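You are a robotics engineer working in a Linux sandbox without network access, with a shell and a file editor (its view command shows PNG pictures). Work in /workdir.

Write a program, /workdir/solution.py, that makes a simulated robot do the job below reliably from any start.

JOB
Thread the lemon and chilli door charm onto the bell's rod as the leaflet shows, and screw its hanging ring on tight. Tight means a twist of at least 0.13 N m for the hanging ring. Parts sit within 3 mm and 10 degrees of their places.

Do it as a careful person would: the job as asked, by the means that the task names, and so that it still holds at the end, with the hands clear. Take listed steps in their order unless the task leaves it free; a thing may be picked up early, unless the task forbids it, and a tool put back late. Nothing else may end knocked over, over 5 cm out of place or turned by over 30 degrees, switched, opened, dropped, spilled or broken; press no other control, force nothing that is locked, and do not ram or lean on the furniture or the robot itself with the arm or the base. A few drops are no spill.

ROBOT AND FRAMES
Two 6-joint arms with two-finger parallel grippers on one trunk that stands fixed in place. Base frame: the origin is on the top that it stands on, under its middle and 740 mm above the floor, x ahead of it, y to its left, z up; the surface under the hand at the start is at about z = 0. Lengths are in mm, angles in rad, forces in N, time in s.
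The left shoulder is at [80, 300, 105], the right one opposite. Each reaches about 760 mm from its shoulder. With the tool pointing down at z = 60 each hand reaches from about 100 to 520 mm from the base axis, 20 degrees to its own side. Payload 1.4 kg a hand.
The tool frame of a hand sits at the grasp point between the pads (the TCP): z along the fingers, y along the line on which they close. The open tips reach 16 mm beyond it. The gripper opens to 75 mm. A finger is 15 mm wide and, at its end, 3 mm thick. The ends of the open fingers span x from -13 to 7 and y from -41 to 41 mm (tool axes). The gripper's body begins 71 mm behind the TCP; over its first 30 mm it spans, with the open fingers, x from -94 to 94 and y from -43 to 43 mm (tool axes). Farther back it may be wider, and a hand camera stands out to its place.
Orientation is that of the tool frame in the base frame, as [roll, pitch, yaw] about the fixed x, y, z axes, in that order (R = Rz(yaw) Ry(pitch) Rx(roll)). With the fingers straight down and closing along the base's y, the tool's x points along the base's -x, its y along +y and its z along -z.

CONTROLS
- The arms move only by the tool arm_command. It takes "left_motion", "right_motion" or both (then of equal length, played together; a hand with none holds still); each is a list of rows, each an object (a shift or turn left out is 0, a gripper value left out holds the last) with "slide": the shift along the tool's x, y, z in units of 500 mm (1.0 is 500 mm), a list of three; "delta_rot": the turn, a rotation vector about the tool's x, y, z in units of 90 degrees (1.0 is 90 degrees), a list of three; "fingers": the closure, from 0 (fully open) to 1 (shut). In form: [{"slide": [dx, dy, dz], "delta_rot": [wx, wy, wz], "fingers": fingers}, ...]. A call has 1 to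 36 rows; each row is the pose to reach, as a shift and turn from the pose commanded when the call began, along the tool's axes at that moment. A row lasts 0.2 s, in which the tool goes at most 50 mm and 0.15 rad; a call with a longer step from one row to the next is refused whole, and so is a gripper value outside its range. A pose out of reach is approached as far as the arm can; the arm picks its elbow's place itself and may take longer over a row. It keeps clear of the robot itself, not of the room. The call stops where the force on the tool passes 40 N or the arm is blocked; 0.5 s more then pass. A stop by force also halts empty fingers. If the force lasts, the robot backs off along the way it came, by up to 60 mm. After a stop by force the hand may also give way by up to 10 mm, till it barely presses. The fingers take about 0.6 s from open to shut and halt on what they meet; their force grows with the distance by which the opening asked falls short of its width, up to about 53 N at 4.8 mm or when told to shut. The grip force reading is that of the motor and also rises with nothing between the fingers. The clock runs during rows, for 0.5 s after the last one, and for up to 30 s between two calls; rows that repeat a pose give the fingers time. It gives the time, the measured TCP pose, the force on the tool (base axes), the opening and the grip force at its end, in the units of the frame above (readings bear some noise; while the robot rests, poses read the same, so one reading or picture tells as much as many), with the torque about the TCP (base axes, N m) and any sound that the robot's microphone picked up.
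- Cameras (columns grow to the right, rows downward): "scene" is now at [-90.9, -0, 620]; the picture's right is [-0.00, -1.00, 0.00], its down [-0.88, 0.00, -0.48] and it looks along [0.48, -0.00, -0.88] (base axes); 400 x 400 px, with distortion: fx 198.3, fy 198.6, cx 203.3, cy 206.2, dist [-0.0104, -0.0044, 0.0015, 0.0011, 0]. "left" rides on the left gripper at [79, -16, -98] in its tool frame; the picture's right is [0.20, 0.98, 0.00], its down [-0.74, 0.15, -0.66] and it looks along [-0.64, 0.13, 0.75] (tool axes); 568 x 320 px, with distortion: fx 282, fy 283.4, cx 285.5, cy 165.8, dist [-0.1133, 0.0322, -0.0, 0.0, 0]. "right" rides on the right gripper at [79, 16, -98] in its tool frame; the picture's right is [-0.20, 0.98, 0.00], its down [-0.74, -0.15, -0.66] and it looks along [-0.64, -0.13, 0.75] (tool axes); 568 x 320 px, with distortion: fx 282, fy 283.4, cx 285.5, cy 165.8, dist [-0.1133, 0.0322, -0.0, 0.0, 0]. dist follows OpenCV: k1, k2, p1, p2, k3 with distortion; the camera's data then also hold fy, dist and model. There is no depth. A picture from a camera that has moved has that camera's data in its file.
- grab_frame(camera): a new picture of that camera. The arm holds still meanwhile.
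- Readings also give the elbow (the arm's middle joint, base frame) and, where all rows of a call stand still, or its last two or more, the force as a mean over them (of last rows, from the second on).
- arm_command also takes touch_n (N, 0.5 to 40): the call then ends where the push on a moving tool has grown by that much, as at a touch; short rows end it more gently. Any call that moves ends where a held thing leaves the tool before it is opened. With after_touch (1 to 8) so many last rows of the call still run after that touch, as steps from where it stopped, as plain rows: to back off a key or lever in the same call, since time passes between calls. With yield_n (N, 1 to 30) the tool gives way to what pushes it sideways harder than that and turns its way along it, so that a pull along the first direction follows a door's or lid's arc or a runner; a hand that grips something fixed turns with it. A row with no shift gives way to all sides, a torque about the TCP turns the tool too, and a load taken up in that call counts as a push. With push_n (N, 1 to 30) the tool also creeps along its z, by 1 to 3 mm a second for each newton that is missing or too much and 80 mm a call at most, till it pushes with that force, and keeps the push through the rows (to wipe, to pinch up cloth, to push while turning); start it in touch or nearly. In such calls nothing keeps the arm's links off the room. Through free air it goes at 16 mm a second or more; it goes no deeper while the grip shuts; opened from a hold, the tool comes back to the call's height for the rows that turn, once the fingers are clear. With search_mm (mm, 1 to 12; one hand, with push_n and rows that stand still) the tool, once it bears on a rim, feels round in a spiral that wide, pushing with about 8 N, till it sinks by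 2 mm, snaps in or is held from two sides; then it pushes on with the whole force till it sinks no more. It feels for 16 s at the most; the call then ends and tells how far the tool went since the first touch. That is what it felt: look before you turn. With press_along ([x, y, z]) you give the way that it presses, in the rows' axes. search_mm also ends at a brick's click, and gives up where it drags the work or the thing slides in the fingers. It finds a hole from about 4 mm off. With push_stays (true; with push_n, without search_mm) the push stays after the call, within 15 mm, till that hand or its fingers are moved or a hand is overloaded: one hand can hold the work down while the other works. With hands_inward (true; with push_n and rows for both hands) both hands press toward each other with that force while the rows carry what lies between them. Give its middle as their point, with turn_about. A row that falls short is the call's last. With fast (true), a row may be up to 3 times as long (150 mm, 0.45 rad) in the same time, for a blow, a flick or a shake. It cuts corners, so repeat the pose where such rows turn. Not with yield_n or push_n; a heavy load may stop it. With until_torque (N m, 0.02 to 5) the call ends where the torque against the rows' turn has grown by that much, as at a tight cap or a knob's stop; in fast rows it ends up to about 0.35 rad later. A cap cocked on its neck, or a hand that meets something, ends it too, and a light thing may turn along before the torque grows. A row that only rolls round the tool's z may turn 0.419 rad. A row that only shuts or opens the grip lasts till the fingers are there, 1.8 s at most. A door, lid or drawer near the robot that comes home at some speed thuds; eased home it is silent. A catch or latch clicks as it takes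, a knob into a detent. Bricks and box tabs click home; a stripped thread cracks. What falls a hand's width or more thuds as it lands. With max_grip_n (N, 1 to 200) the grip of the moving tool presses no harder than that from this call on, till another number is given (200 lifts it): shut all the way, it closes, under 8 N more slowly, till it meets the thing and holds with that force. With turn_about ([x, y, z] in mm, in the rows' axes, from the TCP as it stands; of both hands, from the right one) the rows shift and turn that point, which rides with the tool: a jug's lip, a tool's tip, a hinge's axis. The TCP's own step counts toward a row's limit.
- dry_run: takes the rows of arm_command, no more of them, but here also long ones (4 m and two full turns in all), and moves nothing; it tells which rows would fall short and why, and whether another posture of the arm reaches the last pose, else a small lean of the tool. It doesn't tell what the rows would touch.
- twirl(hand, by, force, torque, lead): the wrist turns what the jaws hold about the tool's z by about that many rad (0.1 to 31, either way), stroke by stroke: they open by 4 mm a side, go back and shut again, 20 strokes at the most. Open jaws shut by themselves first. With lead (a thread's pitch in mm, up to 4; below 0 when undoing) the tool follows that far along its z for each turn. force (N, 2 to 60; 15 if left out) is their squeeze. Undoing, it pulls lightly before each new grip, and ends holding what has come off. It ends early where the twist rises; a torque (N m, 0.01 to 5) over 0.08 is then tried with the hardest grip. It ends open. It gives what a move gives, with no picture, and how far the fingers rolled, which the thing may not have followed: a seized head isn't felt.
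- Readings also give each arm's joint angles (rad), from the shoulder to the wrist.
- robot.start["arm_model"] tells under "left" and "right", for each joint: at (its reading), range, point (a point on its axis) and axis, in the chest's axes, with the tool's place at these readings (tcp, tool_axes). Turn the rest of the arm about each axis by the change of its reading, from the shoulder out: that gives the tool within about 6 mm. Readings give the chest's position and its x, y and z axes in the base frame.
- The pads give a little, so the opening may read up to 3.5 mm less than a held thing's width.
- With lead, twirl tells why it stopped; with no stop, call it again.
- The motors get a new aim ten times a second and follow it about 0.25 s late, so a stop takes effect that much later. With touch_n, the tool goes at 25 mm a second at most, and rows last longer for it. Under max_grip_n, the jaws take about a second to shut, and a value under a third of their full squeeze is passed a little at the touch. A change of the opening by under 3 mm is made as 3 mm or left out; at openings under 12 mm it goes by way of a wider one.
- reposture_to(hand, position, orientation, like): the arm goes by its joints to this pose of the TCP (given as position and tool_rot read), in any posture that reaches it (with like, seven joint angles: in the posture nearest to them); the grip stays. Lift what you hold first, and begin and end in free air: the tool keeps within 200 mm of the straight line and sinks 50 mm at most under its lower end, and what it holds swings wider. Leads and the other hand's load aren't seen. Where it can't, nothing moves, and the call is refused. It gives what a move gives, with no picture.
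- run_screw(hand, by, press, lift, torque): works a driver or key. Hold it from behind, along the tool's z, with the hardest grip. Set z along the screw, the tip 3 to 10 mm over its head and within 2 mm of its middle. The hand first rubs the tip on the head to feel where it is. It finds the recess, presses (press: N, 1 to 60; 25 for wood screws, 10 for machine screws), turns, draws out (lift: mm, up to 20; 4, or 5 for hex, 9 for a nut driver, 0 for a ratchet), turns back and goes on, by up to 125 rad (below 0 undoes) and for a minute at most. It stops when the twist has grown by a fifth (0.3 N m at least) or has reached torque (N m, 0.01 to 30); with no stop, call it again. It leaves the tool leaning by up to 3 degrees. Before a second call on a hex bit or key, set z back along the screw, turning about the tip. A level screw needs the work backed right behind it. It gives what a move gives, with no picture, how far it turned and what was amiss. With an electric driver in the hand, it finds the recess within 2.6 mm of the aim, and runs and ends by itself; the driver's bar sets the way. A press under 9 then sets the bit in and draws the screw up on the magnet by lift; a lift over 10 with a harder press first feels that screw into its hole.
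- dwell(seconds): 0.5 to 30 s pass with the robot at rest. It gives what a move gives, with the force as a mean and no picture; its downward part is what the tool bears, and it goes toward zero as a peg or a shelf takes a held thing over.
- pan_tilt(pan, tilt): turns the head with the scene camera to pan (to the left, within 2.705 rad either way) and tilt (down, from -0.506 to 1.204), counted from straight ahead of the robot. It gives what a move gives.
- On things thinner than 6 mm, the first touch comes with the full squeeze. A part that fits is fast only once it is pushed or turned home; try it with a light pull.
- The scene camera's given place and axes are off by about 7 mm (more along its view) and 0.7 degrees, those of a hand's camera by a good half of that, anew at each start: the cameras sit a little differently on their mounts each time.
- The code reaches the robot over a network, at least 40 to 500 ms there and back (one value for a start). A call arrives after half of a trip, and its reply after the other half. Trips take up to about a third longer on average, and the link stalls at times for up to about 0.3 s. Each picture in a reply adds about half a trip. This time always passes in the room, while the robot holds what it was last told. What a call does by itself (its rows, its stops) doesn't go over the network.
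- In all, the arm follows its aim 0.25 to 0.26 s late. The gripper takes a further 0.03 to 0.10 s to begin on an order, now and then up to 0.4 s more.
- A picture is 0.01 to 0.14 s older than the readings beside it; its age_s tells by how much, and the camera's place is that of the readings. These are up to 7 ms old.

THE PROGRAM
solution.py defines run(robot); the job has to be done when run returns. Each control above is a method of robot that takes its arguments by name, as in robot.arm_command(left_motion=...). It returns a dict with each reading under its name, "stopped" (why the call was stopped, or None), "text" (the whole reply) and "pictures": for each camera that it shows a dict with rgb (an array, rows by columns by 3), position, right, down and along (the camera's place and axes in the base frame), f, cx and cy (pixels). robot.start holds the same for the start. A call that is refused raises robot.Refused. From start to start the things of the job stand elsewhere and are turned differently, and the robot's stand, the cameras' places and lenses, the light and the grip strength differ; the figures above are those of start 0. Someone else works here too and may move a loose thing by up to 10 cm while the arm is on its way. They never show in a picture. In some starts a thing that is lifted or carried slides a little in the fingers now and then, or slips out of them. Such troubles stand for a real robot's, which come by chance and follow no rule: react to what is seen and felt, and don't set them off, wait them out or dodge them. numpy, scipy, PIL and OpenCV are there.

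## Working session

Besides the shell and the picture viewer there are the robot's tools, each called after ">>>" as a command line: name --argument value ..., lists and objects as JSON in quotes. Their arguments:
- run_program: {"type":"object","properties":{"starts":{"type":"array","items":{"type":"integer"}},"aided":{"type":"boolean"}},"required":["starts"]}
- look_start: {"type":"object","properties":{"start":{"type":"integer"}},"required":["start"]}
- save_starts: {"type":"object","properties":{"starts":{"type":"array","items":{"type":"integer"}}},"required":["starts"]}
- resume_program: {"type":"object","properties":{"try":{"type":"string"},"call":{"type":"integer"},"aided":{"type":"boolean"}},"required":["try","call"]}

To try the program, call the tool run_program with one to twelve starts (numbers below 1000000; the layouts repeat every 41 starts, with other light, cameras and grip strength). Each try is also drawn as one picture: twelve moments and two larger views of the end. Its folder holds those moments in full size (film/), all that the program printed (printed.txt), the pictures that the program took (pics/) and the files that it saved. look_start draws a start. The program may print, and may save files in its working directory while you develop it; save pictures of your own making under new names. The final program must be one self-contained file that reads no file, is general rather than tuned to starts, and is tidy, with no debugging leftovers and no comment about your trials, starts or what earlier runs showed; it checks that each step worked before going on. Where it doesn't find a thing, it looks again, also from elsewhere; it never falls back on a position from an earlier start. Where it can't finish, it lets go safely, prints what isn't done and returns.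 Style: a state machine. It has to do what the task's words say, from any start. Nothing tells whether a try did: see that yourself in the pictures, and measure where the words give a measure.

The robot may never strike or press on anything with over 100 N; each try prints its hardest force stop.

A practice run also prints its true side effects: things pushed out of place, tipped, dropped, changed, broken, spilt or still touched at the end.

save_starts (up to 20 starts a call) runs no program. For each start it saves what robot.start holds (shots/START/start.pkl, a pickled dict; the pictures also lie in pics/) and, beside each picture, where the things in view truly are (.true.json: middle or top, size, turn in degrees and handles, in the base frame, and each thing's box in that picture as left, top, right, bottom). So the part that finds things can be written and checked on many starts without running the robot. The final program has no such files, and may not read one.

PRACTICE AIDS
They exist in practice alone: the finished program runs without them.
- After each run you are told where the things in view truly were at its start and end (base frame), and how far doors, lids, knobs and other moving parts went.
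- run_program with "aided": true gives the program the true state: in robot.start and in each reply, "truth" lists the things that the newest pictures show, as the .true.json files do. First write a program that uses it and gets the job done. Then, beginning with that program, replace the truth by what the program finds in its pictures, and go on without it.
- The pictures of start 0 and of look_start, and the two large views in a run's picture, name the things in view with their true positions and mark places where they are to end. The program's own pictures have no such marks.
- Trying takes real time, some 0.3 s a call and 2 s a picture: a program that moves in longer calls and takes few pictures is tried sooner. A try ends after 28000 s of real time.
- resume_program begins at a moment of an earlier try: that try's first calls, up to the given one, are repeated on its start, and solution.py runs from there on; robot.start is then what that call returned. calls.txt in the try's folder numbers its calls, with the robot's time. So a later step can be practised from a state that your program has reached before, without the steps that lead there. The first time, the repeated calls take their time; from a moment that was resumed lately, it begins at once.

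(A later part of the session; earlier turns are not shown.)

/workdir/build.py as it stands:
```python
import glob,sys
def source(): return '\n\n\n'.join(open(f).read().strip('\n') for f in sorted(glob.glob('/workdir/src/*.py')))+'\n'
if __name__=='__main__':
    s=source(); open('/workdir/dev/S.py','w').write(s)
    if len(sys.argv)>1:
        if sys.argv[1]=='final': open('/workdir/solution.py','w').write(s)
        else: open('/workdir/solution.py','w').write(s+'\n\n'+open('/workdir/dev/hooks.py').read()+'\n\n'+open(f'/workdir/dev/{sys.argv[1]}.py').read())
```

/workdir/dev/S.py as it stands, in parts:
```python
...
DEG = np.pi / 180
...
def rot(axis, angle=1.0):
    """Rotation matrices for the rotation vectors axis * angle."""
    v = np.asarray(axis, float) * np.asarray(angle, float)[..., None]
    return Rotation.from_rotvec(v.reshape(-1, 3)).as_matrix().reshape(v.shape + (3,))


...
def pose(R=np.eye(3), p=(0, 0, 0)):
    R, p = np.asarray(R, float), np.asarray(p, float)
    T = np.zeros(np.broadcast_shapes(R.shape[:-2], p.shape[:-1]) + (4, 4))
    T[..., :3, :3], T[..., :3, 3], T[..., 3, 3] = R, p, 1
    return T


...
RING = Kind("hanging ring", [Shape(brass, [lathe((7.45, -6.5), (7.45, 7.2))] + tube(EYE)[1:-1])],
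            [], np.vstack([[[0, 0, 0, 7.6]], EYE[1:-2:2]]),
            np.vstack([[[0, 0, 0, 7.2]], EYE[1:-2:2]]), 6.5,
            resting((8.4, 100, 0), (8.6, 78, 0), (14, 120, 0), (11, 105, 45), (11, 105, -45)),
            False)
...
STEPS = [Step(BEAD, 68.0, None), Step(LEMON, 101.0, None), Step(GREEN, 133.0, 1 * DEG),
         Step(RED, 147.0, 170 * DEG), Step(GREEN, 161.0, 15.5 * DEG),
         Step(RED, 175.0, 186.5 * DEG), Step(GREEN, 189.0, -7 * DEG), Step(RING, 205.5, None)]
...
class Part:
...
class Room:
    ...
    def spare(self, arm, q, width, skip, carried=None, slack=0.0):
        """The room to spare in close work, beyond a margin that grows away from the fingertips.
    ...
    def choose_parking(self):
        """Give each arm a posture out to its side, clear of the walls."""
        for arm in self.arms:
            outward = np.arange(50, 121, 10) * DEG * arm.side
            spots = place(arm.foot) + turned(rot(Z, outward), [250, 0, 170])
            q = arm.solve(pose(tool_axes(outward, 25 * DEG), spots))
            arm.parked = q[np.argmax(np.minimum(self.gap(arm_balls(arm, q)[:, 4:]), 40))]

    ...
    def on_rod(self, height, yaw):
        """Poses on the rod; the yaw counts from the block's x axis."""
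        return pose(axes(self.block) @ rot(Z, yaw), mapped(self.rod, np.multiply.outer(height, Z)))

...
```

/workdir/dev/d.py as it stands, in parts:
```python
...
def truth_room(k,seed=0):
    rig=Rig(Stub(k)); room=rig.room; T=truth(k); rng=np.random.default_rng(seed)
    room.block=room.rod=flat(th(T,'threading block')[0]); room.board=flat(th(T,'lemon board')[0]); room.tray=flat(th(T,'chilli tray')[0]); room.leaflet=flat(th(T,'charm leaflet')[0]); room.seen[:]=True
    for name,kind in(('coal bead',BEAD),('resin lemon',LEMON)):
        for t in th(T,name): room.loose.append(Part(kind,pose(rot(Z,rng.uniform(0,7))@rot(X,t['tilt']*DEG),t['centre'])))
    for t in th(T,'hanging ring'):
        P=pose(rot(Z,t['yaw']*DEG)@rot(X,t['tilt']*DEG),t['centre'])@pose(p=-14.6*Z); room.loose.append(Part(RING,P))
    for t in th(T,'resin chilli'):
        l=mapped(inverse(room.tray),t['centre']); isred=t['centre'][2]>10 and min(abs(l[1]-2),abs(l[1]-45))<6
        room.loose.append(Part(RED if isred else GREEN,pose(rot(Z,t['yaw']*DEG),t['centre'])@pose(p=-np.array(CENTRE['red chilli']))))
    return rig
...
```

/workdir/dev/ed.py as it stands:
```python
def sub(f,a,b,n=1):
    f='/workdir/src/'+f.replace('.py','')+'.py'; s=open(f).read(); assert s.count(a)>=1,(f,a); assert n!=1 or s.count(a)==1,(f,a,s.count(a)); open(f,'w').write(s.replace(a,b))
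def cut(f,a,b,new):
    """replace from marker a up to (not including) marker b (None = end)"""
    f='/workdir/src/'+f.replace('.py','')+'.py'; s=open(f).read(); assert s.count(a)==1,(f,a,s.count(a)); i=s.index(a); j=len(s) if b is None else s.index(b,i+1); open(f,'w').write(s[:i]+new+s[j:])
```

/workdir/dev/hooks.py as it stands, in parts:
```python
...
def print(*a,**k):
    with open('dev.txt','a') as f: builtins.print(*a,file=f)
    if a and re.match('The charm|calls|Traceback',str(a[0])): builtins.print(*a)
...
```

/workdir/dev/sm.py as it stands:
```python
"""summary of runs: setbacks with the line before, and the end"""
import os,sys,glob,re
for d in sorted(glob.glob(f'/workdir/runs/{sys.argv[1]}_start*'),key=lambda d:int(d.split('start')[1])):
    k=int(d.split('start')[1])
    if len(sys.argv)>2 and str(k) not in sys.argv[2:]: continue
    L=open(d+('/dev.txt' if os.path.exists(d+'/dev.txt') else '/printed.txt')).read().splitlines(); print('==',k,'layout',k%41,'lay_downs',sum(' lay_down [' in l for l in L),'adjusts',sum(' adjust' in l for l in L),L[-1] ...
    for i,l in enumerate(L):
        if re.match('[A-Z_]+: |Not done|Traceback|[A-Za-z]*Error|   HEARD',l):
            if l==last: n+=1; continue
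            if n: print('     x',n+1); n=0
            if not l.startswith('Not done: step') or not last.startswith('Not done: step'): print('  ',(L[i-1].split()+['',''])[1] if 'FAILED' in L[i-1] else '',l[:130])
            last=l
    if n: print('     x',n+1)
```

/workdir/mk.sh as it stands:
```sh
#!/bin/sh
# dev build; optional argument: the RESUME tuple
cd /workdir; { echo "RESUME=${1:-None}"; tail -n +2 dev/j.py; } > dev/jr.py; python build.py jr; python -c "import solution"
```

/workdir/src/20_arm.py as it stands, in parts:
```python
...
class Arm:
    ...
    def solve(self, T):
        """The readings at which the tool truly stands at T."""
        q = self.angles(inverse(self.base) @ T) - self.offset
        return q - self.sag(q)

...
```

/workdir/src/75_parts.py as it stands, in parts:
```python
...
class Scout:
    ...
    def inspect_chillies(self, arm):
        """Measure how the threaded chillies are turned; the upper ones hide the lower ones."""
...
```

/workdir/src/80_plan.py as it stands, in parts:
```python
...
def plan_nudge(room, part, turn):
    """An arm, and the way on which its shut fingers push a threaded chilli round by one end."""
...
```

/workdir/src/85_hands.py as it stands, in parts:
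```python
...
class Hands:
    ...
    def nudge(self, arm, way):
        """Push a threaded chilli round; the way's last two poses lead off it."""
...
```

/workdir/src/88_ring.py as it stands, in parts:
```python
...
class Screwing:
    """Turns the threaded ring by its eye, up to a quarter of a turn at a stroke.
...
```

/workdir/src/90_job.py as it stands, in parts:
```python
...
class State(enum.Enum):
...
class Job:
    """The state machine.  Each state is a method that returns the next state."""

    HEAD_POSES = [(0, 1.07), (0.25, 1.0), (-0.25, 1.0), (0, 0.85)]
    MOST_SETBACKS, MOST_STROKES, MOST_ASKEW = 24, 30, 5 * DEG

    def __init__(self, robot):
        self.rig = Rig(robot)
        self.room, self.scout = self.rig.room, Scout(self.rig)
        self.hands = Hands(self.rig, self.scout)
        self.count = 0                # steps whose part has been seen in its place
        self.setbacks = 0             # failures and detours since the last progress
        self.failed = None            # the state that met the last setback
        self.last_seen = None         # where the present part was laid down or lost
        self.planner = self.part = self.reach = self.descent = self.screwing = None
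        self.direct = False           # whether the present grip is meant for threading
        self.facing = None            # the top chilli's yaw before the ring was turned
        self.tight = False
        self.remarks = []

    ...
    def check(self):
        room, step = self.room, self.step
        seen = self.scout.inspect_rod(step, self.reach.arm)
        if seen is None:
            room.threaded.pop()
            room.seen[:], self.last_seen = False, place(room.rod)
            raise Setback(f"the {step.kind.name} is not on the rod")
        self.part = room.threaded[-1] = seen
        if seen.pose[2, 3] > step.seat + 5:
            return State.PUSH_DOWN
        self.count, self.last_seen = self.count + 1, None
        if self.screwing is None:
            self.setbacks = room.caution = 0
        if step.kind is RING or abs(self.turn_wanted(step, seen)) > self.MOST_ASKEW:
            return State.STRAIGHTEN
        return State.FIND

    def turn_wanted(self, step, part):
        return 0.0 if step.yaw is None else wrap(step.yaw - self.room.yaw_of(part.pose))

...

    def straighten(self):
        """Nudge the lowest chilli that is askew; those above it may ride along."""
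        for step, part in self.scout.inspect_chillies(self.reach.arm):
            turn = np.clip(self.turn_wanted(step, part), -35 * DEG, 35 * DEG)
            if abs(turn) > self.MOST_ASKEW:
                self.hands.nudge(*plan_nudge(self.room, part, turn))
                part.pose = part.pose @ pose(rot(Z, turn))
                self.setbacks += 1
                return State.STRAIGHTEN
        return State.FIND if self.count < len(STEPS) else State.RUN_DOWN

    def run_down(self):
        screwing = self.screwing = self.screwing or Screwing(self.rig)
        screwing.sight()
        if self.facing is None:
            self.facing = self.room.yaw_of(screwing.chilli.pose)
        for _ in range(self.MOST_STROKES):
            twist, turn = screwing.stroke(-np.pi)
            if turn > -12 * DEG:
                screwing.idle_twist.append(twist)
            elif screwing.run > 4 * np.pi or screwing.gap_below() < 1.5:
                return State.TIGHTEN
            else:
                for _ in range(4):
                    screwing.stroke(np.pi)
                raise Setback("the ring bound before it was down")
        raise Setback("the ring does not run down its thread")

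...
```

```bash
cd /workdir/dev && python - <<'E'
from ed import *
sub('90_job','''        if self.screwing is None:
            self.setbacks = room.caution = 0
        if step.kind is RING or abs(self.turn_wanted(step, seen)) > self.MOST_ASKEW:
            return State.STRAIGHTEN
        return State.FIND
''','''        if step.kind is RING:
            return State.STRAIGHTEN
        self.setbacks = room.caution = 0
        askew = abs(self.turn_wanted(step, seen)) > self.MOST_ASKEW
        return State.STRAIGHTEN if askew else State.FIND
''')
cut('90_job','    def straighten(self):','    def run_down(self):','''    def straighten(self):
        """Nudge the lowest chilli that is askew; those above it may ride along."""
        onward = State.FIND if self.count < len(STEPS) else State.RUN_DOWN
        self.straightenings += 1
        if self.straightenings > self.MOST_STRAIGHTENINGS:
            self.remarks.append("the chillies may not all be turned as the leaflet shows")
            return onward
        for step, part in self.scout.inspect_chillies(self.reach.arm):
            turn = np.clip(self.turn_wanted(step, part), -35 * DEG, 35 * DEG)
            if abs(turn) > self.MOST_ASKEW:
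                self.hands.nudge(*plan_nudge(self.room, part, turn))
                part.pose = part.pose @ pose(rot(Z, turn))
                return State.STRAIGHTEN
        return onward

''')
sub('90_job','''MOST_SETBACKS, MOST_STROKES, MOST_ASKEW = 24, 30, 5 * DEG''','''MOST_SETBACKS, MOST_STRAIGHTENINGS, MOST_STROKES = 24, 20, 30
    MOST_ASKEW = 5 * DEG''')
sub('90_job','''        self.failed = None ''','''        self.straightenings = 0
        self.failed = None ''')
s=open('d.py').read().replace("room.seen[:]=True\n","room.seen[:]=True; room.choose_parking()\n"); open('d.py','w').write(s)
E
cd .. && python build.py && cd dev && cat > t12.py <<'E'
from d import *
import sys
for k in map(int,sys.argv[1:]):
    rig=truth_room(k); room=rig.room; room.loose=[]; t=time.time(); s=f'{k} park {[round(a.parked[0]/DEG) for a in rig.arms]}:'
    for i in range(2,7):
        for e in(-14,14,50):
            room.threaded=[Part(st.kind,room.on_rod(st.seat,(st.yaw or 0)+e*DEG*(j==i))) for j,st in enumerate(STEPS)]
            try: a,w=plan_nudge(room,room.threaded[i],np.clip(-e,-35,35)*DEG); s+=f' {room.spare(a,a.solve(w),0,[room.threaded[i]]).min():.0f}'
            except Setback: s+=' NONE'
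        s+=' |'
    try: sc=Screwing(rig); s+=f' screw {sc.arm.name}'
    except Setback: s+=' NO SCREW'
    print(s,round((time.time()-t)/15,1),flush=True)
E
export OMP_NUM_THREADS=1; (python t12.py 0 1 2 3 4 & python t12.py 7 8 13 18; wait)
```

```text
7 park [-50, -50]: 6 7 10 | 10 4 5 | 6 11 9 | 7 5 8 | 6 5 5 | screw left 2.6
0 park [-50, -50]: 5 6 4 | 16 5 4 | 5 6 3 | 6 9 12 | 18 5 6 | screw left 3.0
8 park [-50, -50]: 4 6 6 | 6 6 6 | 5 6 8 | 10 5 14 | 18 5 5 | screw right 2.6
1 park [-50, -50]: 6 10 5 | 9 7 5 | 5 11 5 | 7 7 5 | 6 5 5 | screw left 2.5
2 park [-50, -50]: 4 6 NONE | 5 4 3 | 5 9 8 | 10 5 7 | 18 5 5 | screw right 2.7
13 park [-50, -50]: 5 5 6 | 7 6 6 | 6 6 7 | 9 8 14 | 18 5 5 | screw left 3.4
3 park [-90, -50]: 7 6 14 | 8 3 8 | 5 8 11 | 5 8 6 | 18 5 10 | screw left 2.3
18 park [-50, -50]: 5 6 6 | 6 5 6 | 6 5 7 | 9 11 15 | 15 5 6 | screw right 3.0
4 park [-50, -50]: 4 5 6 | 9 6 8 | 5 6 6 | 9 8 8 | 18 5 5 | screw right 2.3
```

```bash
cd /workdir && echo "job.run_down=lambda:State.DONE" > dev/x.py && ./mk.sh "('036_start228',553,553,dict(state='STRAIGHTEN'))" && cd dev && export OMP_NUM_THREADS=1 && (nohup python t10.py $(seq 0 2 40) > t10a.txt 2>&1 &) ; (cd /workdir/dev; OMP_NUM_THREADS=1 nohup python t10.py $(seq 1 2 40) > t10b.txt 2>&1 &)
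```

```text
(no output)
```

>>> resume_program --try "036_start228" --call 553 --aided true

```text
start 228: the program ran to its end; ended at 1832 s after 36 calls; force stops 0; side effects: none; picture: runs/037_start228/film.png
truly, at the start (base frame, mm): resin lemon middle [281.0, 325.0, 35.0], turned 134.0 degrees; resin chilli middle [173.0, -44.0, 7.0], turned 104.0 degrees; resin chilli middle [371.0, -59.0, 11.0], turned -95.0 degrees; resin chilli middle [281.0, -61.0, 11.0], turned 86.0 degrees; resin chilli middle [328.0, -59.0, 11.0], turned -86.0 degrees; resin chilli middle [410.0, -61.0, 11.0], turned 94.0 degrees; hanging ring middle [210.0, 268.0, 9.0], turned 22.0 degrees; lemon board middle [296.0, 340.0, 12.0], turned -90.0 degrees; charm leaflet middle [576.0, 204.0, 133.0], turned -94.0 degrees; bell rod middle [286.0, 140.0, 114.0], turned -90.0 degrees; threading block middle [286.0, 140.0, 14.0], turned -90.0 degrees; chilli tray middle [326.0, -60.0, 6.0], turned -90.0 degrees
truly, at the end (base frame, mm): resin lemon middle [286.0, 140.0, 101.0], turned -20.0 degrees; resin chilli middle [288.0, 136.0, 189.0], turned -99.0 degrees; resin chilli middle [285.0, 144.0, 147.0], turned 80.0 degrees; resin chilli middle [289.0, 136.0, 133.0], turned -91.0 degrees; resin chilli middle [285.0, 143.0, 175.0], turned 94.0 degrees; resin chilli middle [290.0, 138.0, 161.0], turned -73.0 degrees; hanging ring middle [286.0, 140.0, 221.0], turned -105.0 degrees; bell rod middle [286.0, 140.0, 114.0], turned -90.0 degrees; threading block middle [286.0, 140.0, 14.0], turned -90.0 degrees; lemon board middle [296.0, 340.0, 12.0], turned -90.0 degrees; charm leaflet middle [576.0, 204.0, 133.0], turned -94.0 degrees; chilli tray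 middle [327.0, -60.0, 6.0], turned -90.0 degrees
calls 36 t 1831.1 real 112 cpu 13
```

```bash
cd /workdir && cat runs/037_start228/dev.txt; cat dev/t10a.txt dev/t10b.txt
```

```text
   stack [0, 2, -13, -4, -4] [0.84, 0.86, 0.78, 0.81, 0.8] true [0, 2, -13, -4, -4] ring [286.0, 140.0, 221.0] y-105.0 t0
   nudge right az116 t45 r-90 [285.  99. 161.]
 1759 #569 straighten [58s cpu 5] 
   stack [-1, 2, 4, 12, 12] [0.74, 0.81, 0.8, 0.81, 0.88] true [0, 2, 3, 11, 12] ring [286.0, 140.0, 221.0] y-105.0 t0
   nudge left az39 t0 r-50 [254. 165. 175.]
 1812 #583 straighten [53s cpu 5] 
   stack [-1, 1, 3, -1, -1] [0.75, 0.86, 0.68, 0.8, 0.8] true [0, 2, 3, -1, 0] ring [286.0, 140.0, 221.0] y-105.0 t0
 1831 #589 straighten [19s cpu 2] 
calls 36 t 1831.1 real 112 cpu 13
0: c l g r g r+ g via r az-256 t-20 r0 w17+6 h via l az14 t30 r0 w42+6
2: c l g r+ g+ r+ g+ h
4: c l g r+ g+ r+ g h
6: c l g via r az-10 t-0 r0 w17+6 r+ g+ r+ g+ h
8: c g r g r+ g+ h
10: c l g r g r+ g+ h
12: c l g r g via l az-47 t10 r-12 w14+16 r+ g+ h
14: c l+ g r+ g+ r+ g h
16: l g r+ g+ r+ g+ h
18: c l g r g+ r g h SLACK0.7 via r az-252 t10 r-10 w42+6
20: l g r+ g+ r+ g+ h+
22: c l g+ r+ g+ r+ g h
24: l g r+ g r+ g+ h
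26: c l g+ r+ g+ r+ g h
28: c l g r+ g+ r+ g h via r az-214 t10 r-12 w15+16
30: c l g r g r+ g+ h
32: l g+ r+ g+ r+ g+ h
34: c l g+ r+ g+ r+ g h
36: c l g r+ g+ r+ g+ h
38: c l g r+ g+ r+ g h
40: c l g r+ g+ r+ g+ h
1: c l g r+ g r+ g+ h
3: c l g r+ g+ r+ g+ h
5: c l g r+ g via r az76 t-20 r-12 w17+10 PUT AWAY r+ g+ h
7: c l g r+ g+ r+ g+ h+
9: c l g r+ g+ r+ g h
11: c l g r+ g r+ g+ h via r az-168 t-1 r-12 w15+16
13: c l g r g r+ g+ h
15: c l g r+ g+ r+ g+ h SLACK0.7 via l az-253 t21 r19 w15+5
17: c l g r+ g+ r+ g h
19: c l g r+ g+ r+ g+ h
21: c l g+ r+ g+ r+ g+ h via l az-122 t-3 r-19 w15+6
23: l g+ r+ g+ r+ g+ h
25: c l g r+ g r+ g h+
27: c g+ r+ g+ r+ g h
29: c l g+ r+ g+ r+ g h
31: c l g r+ g+ r+ g h via l az-83 t40 r3 w42+16 PUT AWAY
33: c l g r+ g+ r+ g h via r az-231 t10 r-12 w15+16
35: c l g r g via l az-72 t40 r-12 w17+5 r+ g via r az-262 t5 r0 w17+5 h
37: c l g r g r+ g h
39: c l g r g r+ g+ h
```

```bash
cd /workdir && rm dev/x.py && ./mk.sh && sed -i "s/'adjusts',sum(' adjust' in l for l in L)/'nudges',sum(' nudge ' in l for l in L),'pushes',sum(' push_down' in l for l in L)/" dev/sm.py
```

```text
(no output)
```

>>> run_program --starts '[247,248,249,250,251,254,255,256,257,258,259,262]' --aided true

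```text
start 247: the program ran to its end; ended at 1436 s after 672 calls; force stops 0; side effects: none; picture: runs/038_start247/film.png
truly, at the start (base frame, mm): coal bead middle [340.0, 339.0, 18.0], turned -5.0 degrees; resin lemon middle [277.0, 304.0, 35.0], turned 74.0 degrees; resin chilli middle [242.0, -108.0, 11.0], turned -84.0 degrees; resin chilli middle [371.0, -109.0, 11.0], turned -95.0 degrees; resin chilli middle [173.0, -214.0, 7.0], turned -61.0 degrees; resin chilli middle [328.0, -109.0, 11.0], turned -86.0 degrees; resin chilli middle [410.0, -111.0, 11.0], turned 94.0 degrees; hanging ring middle [252.0, 211.0, 16.0], turned 88.0 degrees; lemon board middle [273.0, 294.0, 12.0], turned -92.0 degrees; chilli tray middle [326.0, -110.0, 6.0], turned -90.0 degrees; charm leaflet middle [604.0, 154.0, 133.0], turned -88.0 degrees; bell rod middle [286.0, 90.0, 114.0], turned -90.0 degrees; threading block middle [286.0, 90.0, 14.0], turned -90.0 degrees
truly, at the end (base frame, mm): resin lemon middle [287.0, 90.0, 101.0], turned -25.0 degrees; resin chilli middle [288.0, 86.0, 189.0], turned -101.0 degrees; resin chilli middle [285.0, 93.0, 175.0], turned 93.0 degrees; resin chilli middle [290.0, 87.0, 161.0], turned -76.0 degrees; resin chilli middle [286.0, 94.0, 147.0], turned 79.0 degrees; resin chilli middle [289.0, 86.0, 133.0], turned -90.0 degrees; hanging ring middle [287.0, 90.0, 217.0], turned -57.0 degrees; lemon board middle [272.0, 294.0, 12.0], turned -92.0 degrees; chilli tray middle [326.0, -110.0, 6.0], turned -90.0 degrees; bell rod middle [287.0, 90.0, 114.0], turned -88.0 degrees; threading block middle [286.0, 90.0, 14.0], turned -90.0 degrees
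The charm is threaded and its ring is tight.
calls 672 t 1435.8 real 2414 cpu 105

start 248: the program ran to its end; ended at 1539 s after 691 calls; force stops 0; side effects: none; picture: runs/038_start248/film.png
truly, at the start (base frame, mm): coal bead middle [312.0, 365.0, 18.0], turned -23.0 degrees; resin lemon middle [179.0, 467.0, 24.0], turned 15.0 degrees; resin chilli middle [121.0, -115.0, 7.0], turned -128.0 degrees; resin chilli middle [321.0, -109.0, 11.0], turned -95.0 degrees; resin chilli middle [231.0, -111.0, 11.0], turned 86.0 degrees; resin chilli middle [278.0, -109.0, 11.0], turned -86.0 degrees; resin chilli middle [360.0, -111.0, 11.0], turned 94.0 degrees; hanging ring middle [189.0, 207.0, 15.0], turned 62.0 degrees; lemon board middle [246.0, 290.0, 12.0], turned -90.0 degrees; charm leaflet middle [527.0, 126.0, 133.0], turned -92.0 degrees; chilli tray middle [276.0, -110.0, 6.0], turned -90.0 degrees; bell rod middle [236.0, 90.0, 114.0], turned -90.0 degrees; threading block middle [236.0, 90.0, 14.0], turned -90.0 degrees
truly, at the end (base frame, mm): coal bead middle [237.0, 90.0, 68.0], turned -156.0 degrees; resin lemon middle [237.0, 90.0, 101.0], turned -8.0 degrees; resin chilli middle [239.0, 87.0, 133.0], turned -89.0 degrees; resin chilli middle [236.0, 94.0, 147.0], turned 80.0 degrees; resin chilli middle [240.0, 87.0, 161.0], turned -75.0 degrees; resin chilli middle [235.0, 94.0, 175.0], turned 96.0 degrees; resin chilli middle [238.0, 86.0, 189.0], turned -100.0 degrees; hanging ring middle [237.0, 90.0, 217.0], turned -84.0 degrees; lemon board middle [246.0, 292.0, 12.0], turned -90.0 degrees; bell rod middle [237.0, 90.0, 114.0], turned -87.0 degrees; threading block middle [236.0, 90.0, 14.0], turned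 -90.0 degrees; chilli tray middle [277.0, -110.0, 6.0], turned -90.0 degrees
The charm is threaded and its ring is tight.
calls 691 t 1538.5 real 2611 cpu 119

start 249: the program ran to its end; ended at 2017 s after 743 calls; force stops 0; side effects: none; picture: runs/038_start249/film.png
truly, at the start (base frame, mm): coal bead middle [32.0, 125.0, 18.0], turned 58.0 degrees; resin lemon middle [158.0, 153.0, 35.0], turned 145.0 degrees; resin chilli middle [306.0, -270.0, 7.0], turned -52.0 degrees; resin chilli middle [445.0, -133.0, 11.0], turned -50.0 degrees; resin chilli middle [384.0, -198.0, 11.0], turned 131.0 degrees; resin chilli middle [415.0, -163.0, 11.0], turned -41.0 degrees; resin chilli middle [475.0, -107.0, 11.0], turned 139.0 degrees; hanging ring middle [122.0, 43.0, 16.0], turned -15.0 degrees; chilli tray middle [414.0, -165.0, 6.0], turned -45.0 degrees; charm leaflet middle [508.0, 118.0, 133.0], turned -40.0 degrees; bell rod middle [245.0, -52.0, 114.0], turned -45.0 degrees; threading block middle [245.0, -52.0, 14.0], turned -45.0 degrees; lemon board middle [110.0, 96.0, 12.0], turned -45.0 degrees
truly, at the end (base frame, mm): coal bead middle [245.0, -52.0, 68.0], turned 59.0 degrees; resin lemon middle [245.0, -51.0, 101.0], turned -137.0 degrees; resin chilli middle [249.0, -52.0, 161.0], turned -31.0 degrees; resin chilli middle [241.0, -50.0, 175.0], turned 137.0 degrees; resin chilli middle [249.0, -53.0, 133.0], turned -46.0 degrees; resin chilli middle [242.0, -49.0, 147.0], turned 122.0 degrees; resin chilli middle [249.0, -53.0, 189.0], turned -56.0 degrees; hanging ring middle [245.0, -51.0, 217.0], turned -41.0 degrees; chilli tray middle [414.0, -165.0, 6.0], turned -45.0 degrees
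The charm is threaded and its ring is tight.
calls 743 t 2016.4 real 3047 cpu 157

start 250: the program ran to its end; ended at 1435 s after 648 calls; force stops 0; side effects: none; picture: runs/038_start250/film.png
truly, at the start (base frame, mm): coal bead middle [374.0, 258.0, 18.0], turned -134.0 degrees; resin lemon middle [244.0, 307.0, 35.0], turned 73.0 degrees; resin chilli middle [242.0, -158.0, 11.0], turned -84.0 degrees; resin chilli middle [371.0, -159.0, 11.0], turned -95.0 degrees; resin chilli middle [281.0, -161.0, 11.0], turned 86.0 degrees; resin chilli middle [328.0, -159.0, 11.0], turned -86.0 degrees; resin chilli middle [410.0, -161.0, 11.0], turned 94.0 degrees; hanging ring middle [241.0, 229.0, 9.0], turned -169.0 degrees; lemon board middle [322.0, 263.0, 12.0], turned -73.0 degrees; chilli tray middle [326.0, -160.0, 6.0], turned -90.0 degrees; charm leaflet middle [564.0, 99.0, 133.0], turned -90.0 degrees; bell rod middle [286.0, 40.0, 114.0], turned -90.0 degrees; threading block middle [286.0, 40.0, 14.0], turned -90.0 degrees
truly, at the end (base frame, mm): resin lemon middle [287.0, 41.0, 101.0], turned -3.0 degrees; resin chilli middle [289.0, 37.0, 189.0], turned -102.0 degrees; resin chilli middle [286.0, 45.0, 175.0], turned 93.0 degrees; resin chilli middle [290.0, 38.0, 161.0], turned -77.0 degrees; resin chilli middle [286.0, 45.0, 147.0], turned 78.0 degrees; resin chilli middle [289.0, 37.0, 133.0], turned -92.0 degrees; hanging ring middle [287.0, 41.0, 217.0], turned -38.0 degrees; lemon board middle [322.0, 263.0, 12.0], turned -73.0 degrees; chilli tray middle [326.0, -160.0, 6.0], turned -90.0 degrees
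The charm is threaded and its ring is tight.
calls 648 t 1435.4 real 2407 cpu 113

start 251: the program ran to its end; ended at 974 s after 332 calls; force stops 0; side effects: charm chilli5 is still touched; picture: runs/038_start251/film.png
truly, at the start (base frame, mm): coal bead middle [246.0, 227.0, 18.0], turned 173.0 degrees; resin lemon middle [230.0, 484.0, 22.0], turned 169.0 degrees; resin chilli middle [192.0, -108.0, 11.0], turned -84.0 degrees; resin chilli middle [321.0, -109.0, 11.0], turned -95.0 degrees; resin chilli middle [123.0, -204.0, 7.0], turned -104.0 degrees; resin chilli middle [278.0, -109.0, 11.0], turned -86.0 degrees; resin chilli middle [360.0, -111.0, 11.0], turned 94.0 degrees; hanging ring middle [177.0, 245.0, 13.0], turned 62.0 degrees; lemon board middle [257.0, 289.0, 12.0], turned -95.0 degrees; chilli tray middle [276.0, -110.0, 6.0], turned -90.0 degrees; bell rod middle [236.0, 90.0, 114.0], turned -90.0 degrees; threading block middle [236.0, 90.0, 14.0], turned -90.0 degrees; charm leaflet middle [548.0, 39.0, 133.0], turned -89.0 degrees
truly, at the end (base frame, mm): resin lemon middle [237.0, 89.0, 101.0], turned -1.0 degrees; resin chilli middle [239.0, 86.0, 133.0], turned -92.0 degrees; resin chilli middle [236.0, 93.0, 147.0], turned 79.0 degrees; resin chilli middle [240.0, 87.0, 161.0], turned -76.0 degrees; resin chilli middle [234.0, 93.0, 175.0], turned 95.0 degrees; resin chilli middle [221.0, -498.0, 161.0], turned 131.0 degrees; hanging ring middle [177.0, 245.0, 13.0], turned 62.0 degrees; bell rod middle [237.0, 90.0, 114.0], turned -92.0 degrees; threading block middle [236.0, 90.0, 14.0], turned -90.0 degrees; lemon board middle [257.0, 289.0, 12.0], turned -95.0 degrees; chilli tray middle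 [276.0, -110.0, 6.0], turned -90.0 degrees
calls 332 t 973.4 real 1286 cpu 86

start 254: the program ran to its end; ended at 3916 s after 1356 calls; force stops 0; side effects: none; picture: runs/038_start254/film.png
truly, at the start (base frame, mm): coal bead middle [231.0, 367.0, 10.0], turned -93.0 degrees; resin chilli middle [194.0, -180.0, 11.0], turned -71.0 degrees; resin chilli middle [319.0, -151.0, 11.0], turned -82.0 degrees; resin chilli middle [233.0, -174.0, 11.0], turned 99.0 degrees; resin chilli middle [278.0, -161.0, 11.0], turned -73.0 degrees; resin chilli middle [358.0, -145.0, 11.0], turned 107.0 degrees; hanging ring middle [265.0, 246.0, 16.0], turned -35.0 degrees; lemon board middle [265.0, 242.0, 12.0], turned -98.0 degrees; chilli tray middle [276.0, -163.0, 6.0], turned -77.0 degrees; charm leaflet middle [542.0, 46.0, 133.0], turned -90.0 degrees; bell rod middle [236.0, 40.0, 114.0], turned -90.0 degrees; threading block middle [236.0, 40.0, 14.0], turned -90.0 degrees
truly, at the end (base frame, mm): coal bead middle [236.0, 40.0, 68.0], turned 98.0 degrees; resin lemon middle [124.0, 315.0, 25.0], turned 75.0 degrees; resin chilli middle [194.0, -180.0, 11.0], turned -71.0 degrees; resin chilli middle [319.0, -151.0, 11.0], turned -82.0 degrees; resin chilli middle [233.0, -174.0, 11.0], turned 99.0 degrees; resin chilli middle [278.0, -161.0, 11.0], turned -73.0 degrees; resin chilli middle [358.0, -145.0, 11.0], turned 107.0 degrees; hanging ring middle [265.0, 246.0, 16.0], turned -35.0 degrees; lemon board middle [265.0, 242.0, 12.0], turned -98.0 degrees; chilli tray middle [276.0, -163.0, 6.0], turned -77.0 degrees
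calls 1356 t 3915.5 real 6025 cpu 200

start 255: the program ran to its end; ended at 1660 s after 724 calls; force stops 0; side effects: none; picture: runs/038_start255/film.png
truly, at the start (base frame, mm): coal bead middle [309.0, 218.0, 18.0], turned 63.0 degrees; resin lemon middle [349.0, 298.0, 35.0], turned -137.0 degrees; resin chilli middle [242.0, -158.0, 11.0], turned -84.0 degrees; resin chilli middle [371.0, -159.0, 11.0], turned -95.0 degrees; resin chilli middle [177.0, -135.0, 7.0], turned 72.0 degrees; resin chilli middle [328.0, -159.0, 11.0], turned -86.0 degrees; resin chilli middle [410.0, -161.0, 11.0], turned 94.0 degrees; hanging ring middle [205.0, 186.0, 8.0], turned 6.0 degrees; lemon board middle [292.0, 231.0, 12.0], turned -88.0 degrees; chilli tray middle [326.0, -160.0, 6.0], turned -90.0 degrees; bell rod middle [286.0, 40.0, 114.0], turned -90.0 degrees; threading block middle [286.0, 40.0, 14.0], turned -90.0 degrees; charm leaflet middle [605.0, -66.0, 133.0], turned -89.0 degrees
truly, at the end (base frame, mm): resin lemon middle [286.0, 39.0, 101.0], turned 33.0 degrees; resin chilli middle [289.0, 36.0, 161.0], turned -74.0 degrees; resin chilli middle [284.0, 43.0, 175.0], turned 97.0 degrees; resin chilli middle [288.0, 36.0, 189.0], turned -101.0 degrees; resin chilli middle [285.0, 43.0, 147.0], turned 81.0 degrees; resin chilli middle [289.0, 36.0, 133.0], turned -89.0 degrees; hanging ring middle [286.0, 39.0, 217.0], turned -63.0 degrees; lemon board middle [292.0, 231.0, 12.0], turned -88.0 degrees; chilli tray middle [326.0, -160.0, 6.0], turned -90.0 degrees
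The charm is threaded and its ring is tight.
calls 724 t 1659.9 real 2716 cpu 117

start 256: the program ran to its end; ended at 1574 s after 615 calls; force stops 0; side effects: none; picture: runs/038_start256/film.png
truly, at the start (base frame, mm): coal bead middle [229.0, 249.0, 18.0], turned 174.0 degrees; resin lemon middle [228.0, 185.0, 35.0], turned -57.0 degrees; resin chilli middle [192.0, -208.0, 11.0], turned -84.0 degrees; resin chilli middle [321.0, -209.0, 11.0], turned -95.0 degrees; resin chilli middle [231.0, -211.0, 11.0], turned 86.0 degrees; resin chilli middle [278.0, -209.0, 11.0], turned -86.0 degrees; resin chilli middle [360.0, -211.0, 11.0], turned 94.0 degrees; hanging ring middle [190.0, 96.0, 11.0], turned 129.0 degrees; chilli tray middle [276.0, -210.0, 6.0], turned -90.0 degrees; lemon board middle [246.0, 190.0, 12.0], turned -90.0 degrees; charm leaflet middle [547.0, 90.0, 133.0], turned -93.0 degrees; bell rod middle [236.0, -10.0, 114.0], turned -90.0 degrees; threading block middle [236.0, -10.0, 14.0], turned -90.0 degrees
truly, at the end (base frame, mm): resin lemon middle [236.0, -9.0, 101.0], turned -137.0 degrees; resin chilli middle [239.0, -12.0, 161.0], turned -75.0 degrees; resin chilli middle [234.0, -5.0, 175.0], turned 95.0 degrees; resin chilli middle [237.0, -13.0, 189.0], turned -100.0 degrees; resin chilli middle [235.0, -5.0, 147.0], turned 81.0 degrees; resin chilli middle [239.0, -13.0, 133.0], turned -89.0 degrees; hanging ring middle [236.0, -9.0, 217.0], turned 47.0 degrees; chilli tray middle [277.0, -210.0, 6.0], turned -90.0 degrees; lemon board middle [246.0, 190.0, 12.0], turned -90.0 degrees
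The charm is threaded and its ring is tight.
calls 615 t 1574.0 real 2676 cpu 84

start 257: the program ran to its end; ended at 1494 s after 680 calls; force stops 0; side effects: none; picture: runs/038_start257/film.png
truly, at the start (base frame, mm): coal bead middle [306.0, 294.0, 18.0], turned -174.0 degrees; resin lemon middle [296.0, 373.0, 35.0], turned 40.0 degrees; resin chilli middle [192.0, -108.0, 11.0], turned -84.0 degrees; resin chilli middle [321.0, -109.0, 11.0], turned -95.0 degrees; resin chilli middle [131.0, -166.0, 7.0], turned -74.0 degrees; resin chilli middle [278.0, -109.0, 11.0], turned -86.0 degrees; resin chilli middle [360.0, -111.0, 11.0], turned 94.0 degrees; hanging ring middle [177.0, 198.0, 8.0], turned -90.0 degrees; lemon board middle [249.0, 294.0, 12.0], turned -89.0 degrees; chilli tray middle [276.0, -110.0, 6.0], turned -90.0 degrees; bell rod middle [236.0, 90.0, 114.0], turned -90.0 degrees; threading block middle [236.0, 90.0, 14.0], turned -90.0 degrees; charm leaflet middle [542.0, -4.0, 133.0], turned -86.0 degrees
truly, at the end (base frame, mm): coal bead middle [236.0, 89.0, 68.0], turned 94.0 degrees; resin lemon middle [237.0, 90.0, 101.0], turned -106.0 degrees; resin chilli middle [240.0, 87.0, 161.0], turned -75.0 degrees; resin chilli middle [235.0, 93.0, 175.0], turned 97.0 degrees; resin chilli middle [238.0, 86.0, 189.0], turned -99.0 degrees; resin chilli middle [236.0, 94.0, 147.0], turned 81.0 degrees; resin chilli middle [239.0, 86.0, 133.0], turned -88.0 degrees; hanging ring middle [237.0, 90.0, 217.0], turned -58.0 degrees; lemon board middle [249.0, 294.0, 12.0], turned -89.0 degrees; chilli tray middle [276.0, -110.0, 6.0], turned -90.0 degrees; bell rod middle [237.0, 90.0, 114.0], turned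 -86.0 degrees; threading block middle [236.0, 90.0, 14.0], turned -90.0 degrees
The charm is threaded and its ring is tight.
calls 680 t 1494.1 real 2557 cpu 108

start 258: the program ran to its end; ended at 1605 s after 696 calls; force stops 0; side effects: none; picture: runs/038_start258/film.png
truly, at the start (base frame, mm): coal bead middle [251.0, 171.0, 18.0], turned -126.0 degrees; resin lemon middle [440.0, 227.0, 22.0], turned -94.0 degrees; resin chilli middle [127.0, -188.0, 7.0], turned 133.0 degrees; resin chilli middle [320.0, -191.0, 11.0], turned -92.0 degrees; resin chilli middle [231.0, -199.0, 11.0], turned 89.0 degrees; resin chilli middle [278.0, -193.0, 11.0], turned -83.0 degrees; resin chilli middle [359.0, -191.0, 11.0], turned 97.0 degrees; hanging ring middle [313.0, 103.0, 9.0], turned 144.0 degrees; chilli tray middle [276.0, -195.0, 6.0], turned -87.0 degrees; lemon board middle [241.0, 192.0, 12.0], turned -91.0 degrees; charm leaflet middle [547.0, -64.0, 133.0], turned -90.0 degrees; bell rod middle [236.0, -10.0, 114.0], turned -90.0 degrees; threading block middle [236.0, -10.0, 14.0], turned -90.0 degrees
truly, at the end (base frame, mm): resin lemon middle [237.0, -11.0, 101.0], turned -43.0 degrees; resin chilli middle [238.0, -15.0, 189.0], turned -99.0 degrees; resin chilli middle [235.0, -7.0, 175.0], turned 97.0 degrees; resin chilli middle [239.0, -15.0, 133.0], turned -88.0 degrees; resin chilli middle [236.0, -7.0, 147.0], turned 81.0 degrees; resin chilli middle [240.0, -14.0, 161.0], turned -76.0 degrees; hanging ring middle [236.0, -11.0, 217.0], turned 30.0 degrees; chilli tray middle [278.0, -195.0, 6.0], turned -87.0 degrees; lemon board middle [241.0, 192.0, 12.0], turned -91.0 degrees
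The charm is threaded and its ring is tight.
calls 696 t 1605.4 real 2656 cpu 140

start 259: the program ran to its end; ended at 1581 s after 654 calls; force stops 0; side effects: none; picture: runs/038_start259/film.png
truly, at the start (base frame, mm): coal bead middle [385.0, 175.0, 10.0], turned -152.0 degrees; resin lemon middle [287.0, 266.0, 35.0], turned 99.0 degrees; resin chilli middle [262.0, -248.0, 12.0], turned -111.0 degrees; resin chilli middle [371.0, -209.0, 11.0], turned -95.0 degrees; resin chilli middle [175.0, -247.0, 7.0], turned 108.0 degrees; resin chilli middle [328.0, -209.0, 11.0], turned -86.0 degrees; resin chilli middle [410.0, -211.0, 11.0], turned 94.0 degrees; hanging ring middle [235.0, 142.0, 16.0], turned -103.0 degrees; chilli tray middle [326.0, -210.0, 6.0], turned -90.0 degrees; lemon board middle [292.0, 203.0, 12.0], turned -86.0 degrees; bell rod middle [286.0, -10.0, 114.0], turned -90.0 degrees; charm leaflet middle [575.0, -28.0, 133.0], turned -93.0 degrees; threading block middle [286.0, -10.0, 14.0], turned -90.0 degrees
truly, at the end (base frame, mm): resin lemon middle [287.0, -9.0, 101.0], turned -44.0 degrees; resin chilli middle [289.0, -13.0, 133.0], turned -95.0 degrees; resin chilli middle [285.0, -6.0, 175.0], turned 91.0 degrees; resin chilli middle [288.0, -13.0, 189.0], turned -103.0 degrees; resin chilli middle [286.0, -6.0, 147.0], turned 76.0 degrees; resin chilli middle [290.0, -13.0, 161.0], turned -80.0 degrees; hanging ring middle [287.0, -9.0, 217.0], turned 43.0 degrees; chilli tray middle [326.0, -210.0, 6.0], turned -90.0 degrees; lemon board middle [292.0, 203.0, 12.0], turned -86.0 degrees
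The charm is threaded and its ring is tight.
calls 654 t 1581.2 real 2742 cpu 101

start 262: the program ran to its end; ended at 1753 s after 695 calls; force stops 0; side effects: none; picture: runs/038_start262/film.png
truly, at the start (base frame, mm): coal bead middle [300.0, 424.0, 18.0], turned 65.0 degrees; resin lemon middle [365.0, 337.0, 35.0], turned 86.0 degrees; resin chilli middle [185.0, -68.0, 7.0], turned -74.0 degrees; resin chilli middle [369.0, -41.0, 11.0], turned -91.0 degrees; resin chilli middle [281.0, -49.0, 11.0], turned 90.0 degrees; resin chilli middle [327.0, -43.0, 11.0], turned -82.0 degrees; resin chilli middle [409.0, -41.0, 11.0], turned 98.0 degrees; hanging ring middle [211.0, 272.0, 12.0], turned -13.0 degrees; lemon board middle [300.0, 342.0, 12.0], turned -100.0 degrees; bell rod middle [286.0, 140.0, 114.0], turned -90.0 degrees; threading block middle [286.0, 140.0, 14.0], turned -90.0 degrees; charm leaflet middle [575.0, 137.0, 133.0], turned -90.0 degrees; chilli tray middle [325.0, -45.0, 6.0], turned -86.0 degrees
truly, at the end (base frame, mm): resin lemon middle [287.0, 140.0, 101.0], turned -40.0 degrees; resin chilli middle [289.0, 137.0, 133.0], turned -90.0 degrees; resin chilli middle [285.0, 144.0, 175.0], turned 96.0 degrees; resin chilli middle [288.0, 136.0, 189.0], turned -99.0 degrees; resin chilli middle [286.0, 144.0, 147.0], turned 80.0 degrees; resin chilli middle [290.0, 137.0, 161.0], turned -75.0 degrees; hanging ring middle [287.0, 140.0, 217.0], turned -34.0 degrees; lemon board middle [300.0, 342.0, 12.0], turned -100.0 degrees; bell rod middle [287.0, 140.0, 114.0], turned -88.0 degrees; threading block middle [286.0, 140.0, 14.0], turned -90.0 degrees
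The charm is threaded and its ring is tight.
calls 695 t 1752.9 real 2811 cpu 114
```

```bash
cd /workdir/dev; python sm.py 038 | cut -c1-150 | uniq -c | head -90; tail -22 ../runs/038_start251/dev.txt | cut -c1-150; grep -v '   sight' ../runs/038_start254/dev.txt | cut -c1-150 | sed -n 8,36p
```

```text
      1 == 247 layout 1 lay_downs 4 nudges 0 pushes 0 calls 672 t 1435.8 real 2414 cpu 105
      1    #334 PICK: the left arm was stopped: stopped in row 3 (left hand): the held thing left the tool; the commanded pose is now the measured
      1 == 248 layout 2 lay_downs 5 nudges 0 pushes 0 calls 691 t 1538.5 real 2611 cpu 119
      1 == 249 layout 3 lay_downs 4 nudges 0 pushes 0 calls 743 t 2016.4 real 3047 cpu 157
      1    #48 PICK: the coal bead is not where it lay
      1      x 4
      1    #143 PICK: the left arm was stopped: stopped in row 9 (left hand): the held thing left the tool; the commanded pose is now the measured
      1    #144 RECOVER: there is no room to put the lemon down
      1    #292 PICK: no free way for the left arm
      1 == 250 layout 4 lay_downs 3 nudges 0 pushes 0 calls 648 t 1435.4 real 2407 cpu 113
      1 == 251 layout 5 lay_downs 4 nudges 0 pushes 0 calls 332 t 973.4 real 1286 cpu 86
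      1    #330 LINE_UP: the left arm was stopped: left hand out of reach, approached as far as the arm can
      1    #330 RECOVER: a straight move is out of the left arm's reach
      1      x 23
      1     Not done: step 7, the green chilli, is not on the rod
      1     Not done: the ring is not tight
      1     Not done: a hand may not be clear: a straight move is out of the left arm's reach
      1 == 254 layout 8 lay_downs 0 nudges 0 pushes 0 calls 1356 t 3915.5 real 6025 cpu 200
      1    #130 FIND: no lemon is in sight
      1      x 15
      1    #874 FIND: the right arm was stopped: right hand out of reach, approached as far as the arm can
      1    #938 FIND: no lemon is in sight
      1      x 9
      1     Not done: step 2, the lemon, is not on the rod
      1     Not done: the ring is not tight
      1 == 255 layout 9 lay_downs 6 nudges 0 pushes 0 calls 724 t 1659.9 real 2716 cpu 117
      1    #80 PICK: the left arm was stopped: stopped in row 10 (left hand): the held thing left the tool; the commanded pose is now the measure
      1    #88 FIND: the lemon could not be measured
      1 == 256 layout 10 lay_downs 2 nudges 0 pushes 0 calls 615 t 1574.0 real 2676 cpu 84
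      1 == 257 layout 11 lay_downs 4 nudges 0 pushes 0 calls 680 t 1494.1 real 2557 cpu 108
      1    #311 THREAD: the green chilli did not go over the rod's tip
      1      x 2
      1 == 258 layout 12 lay_downs 4 nudges 0 pushes 0 calls 696 t 1605.4 real 2656 cpu 140
      1    #341 PICK: the right arm was stopped: stopped in row 6 (right hand): the held thing left the tool; the commanded pose is now the measur
      1    #353 FIND: the hanging ring could not be measured
      1      x 2
      1 == 259 layout 13 lay_downs 2 nudges 0 pushes 0 calls 654 t 1581.2 real 2742 cpu 101
      1    #345 LINE_UP: the hanging ring could not be lined up with the rod
      1 == 262 layout 16 lay_downs 4 nudges 0 pushes 0 calls 695 t 1752.9 real 2811 cpu 114
      1    #122 LINE_UP: no free way for the left arm
      1    #232 PICK: the fingers did not close on the green chilli
RECOVER: a straight move is out of the left arm's reach
  965 #330 recover FAILED l w74.6 F[-0.7 -0.7  4. ] q[ 1.53 -1.12  2.01  1.11  2.32  0.47] 
RECOVER: a straight move is out of the left arm's reach
  965 #330 recover FAILED l w74.6 F[-0.7 -0.7  4. ] q[ 1.53 -1.12  2.01  1.11  2.32  0.47] 
RECOVER: a straight move is out of the left arm's reach
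  965 #330 recover FAILED l w74.6 F[-0.7 -0.7  4. ] q[ 1.53 -1.12  2.01  1.11  2.32  0.47] 
RECOVER: a straight move is out of the left arm's reach
  965 #330 recover FAILED l w74.6 F[-0.7 -0.7  4. ] q[ 1.53 -1.12  2.01  1.11  2.32  0.47] 
RECOVER: a straight move is out of the left arm's reach
  965 #330 recover FAILED l w74.6 F[-0.7 -0.7  4. ] q[ 1.53 -1.12  2.01  1.11  2.32  0.47] 
RECOVER: a straight move is out of the left arm's reach
  965 #330 recover FAILED l w74.6 F[-0.7 -0.7  4. ] q[ 1.53 -1.12  2.01  1.11  2.32  0.47] 
RECOVER: a straight move is out of the left arm's reach
  965 #330 recover FAILED l w74.6 F[-0.7 -0.7  4. ] q[ 1.53 -1.12  2.01  1.11  2.32  0.47] 
RECOVER: a straight move is out of the left arm's reach
  965 #330 give_up [0s cpu 0] 
Not done: step 7, the green chilli, is not on the rod
Not done: step 8, the hanging ring, is not on the rod
Not done: the ring is not tight
Not done: a hand may not be clear: a straight move is out of the left arm's reach
  973 #332 clear [9s cpu 0] 
calls 332 t 973.4 real 1286 cpu 86
  403 #130 find FAILED 
FIND: no lemon is in sight
  403 #130 recover [0s cpu 0] 
  533 #177 find FAILED 
FIND: no lemon is in sight
  533 #177 recover [0s cpu 0] 
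  690 #229 find FAILED 
FIND: no lemon is in sight
  690 #229 recover [0s cpu 0] 
  841 #281 find FAILED 
FIND: no lemon is in sight
  841 #281 recover [0s cpu 0] 
  986 #333 find FAILED 
FIND: no lemon is in sight
  986 #333 recover [0s cpu 0] 
 1111 #381 find FAILED 
FIND: no lemon is in sight
 1111 #381 recover [0s cpu 0] 
 1257 #433 find FAILED 
FIND: no lemon is in sight
 1257 #433 recover [0s cpu 0] 
 1412 #486 find FAILED 
FIND: no lemon is in sight
 1412 #486 recover [0s cpu 0] 
 1555 #537 find FAILED 
FIND: no lemon is in sight
 1555 #537 recover [0s cpu 0] 
 1688 #587 find FAILED 
FIND: no lemon is in sight
```

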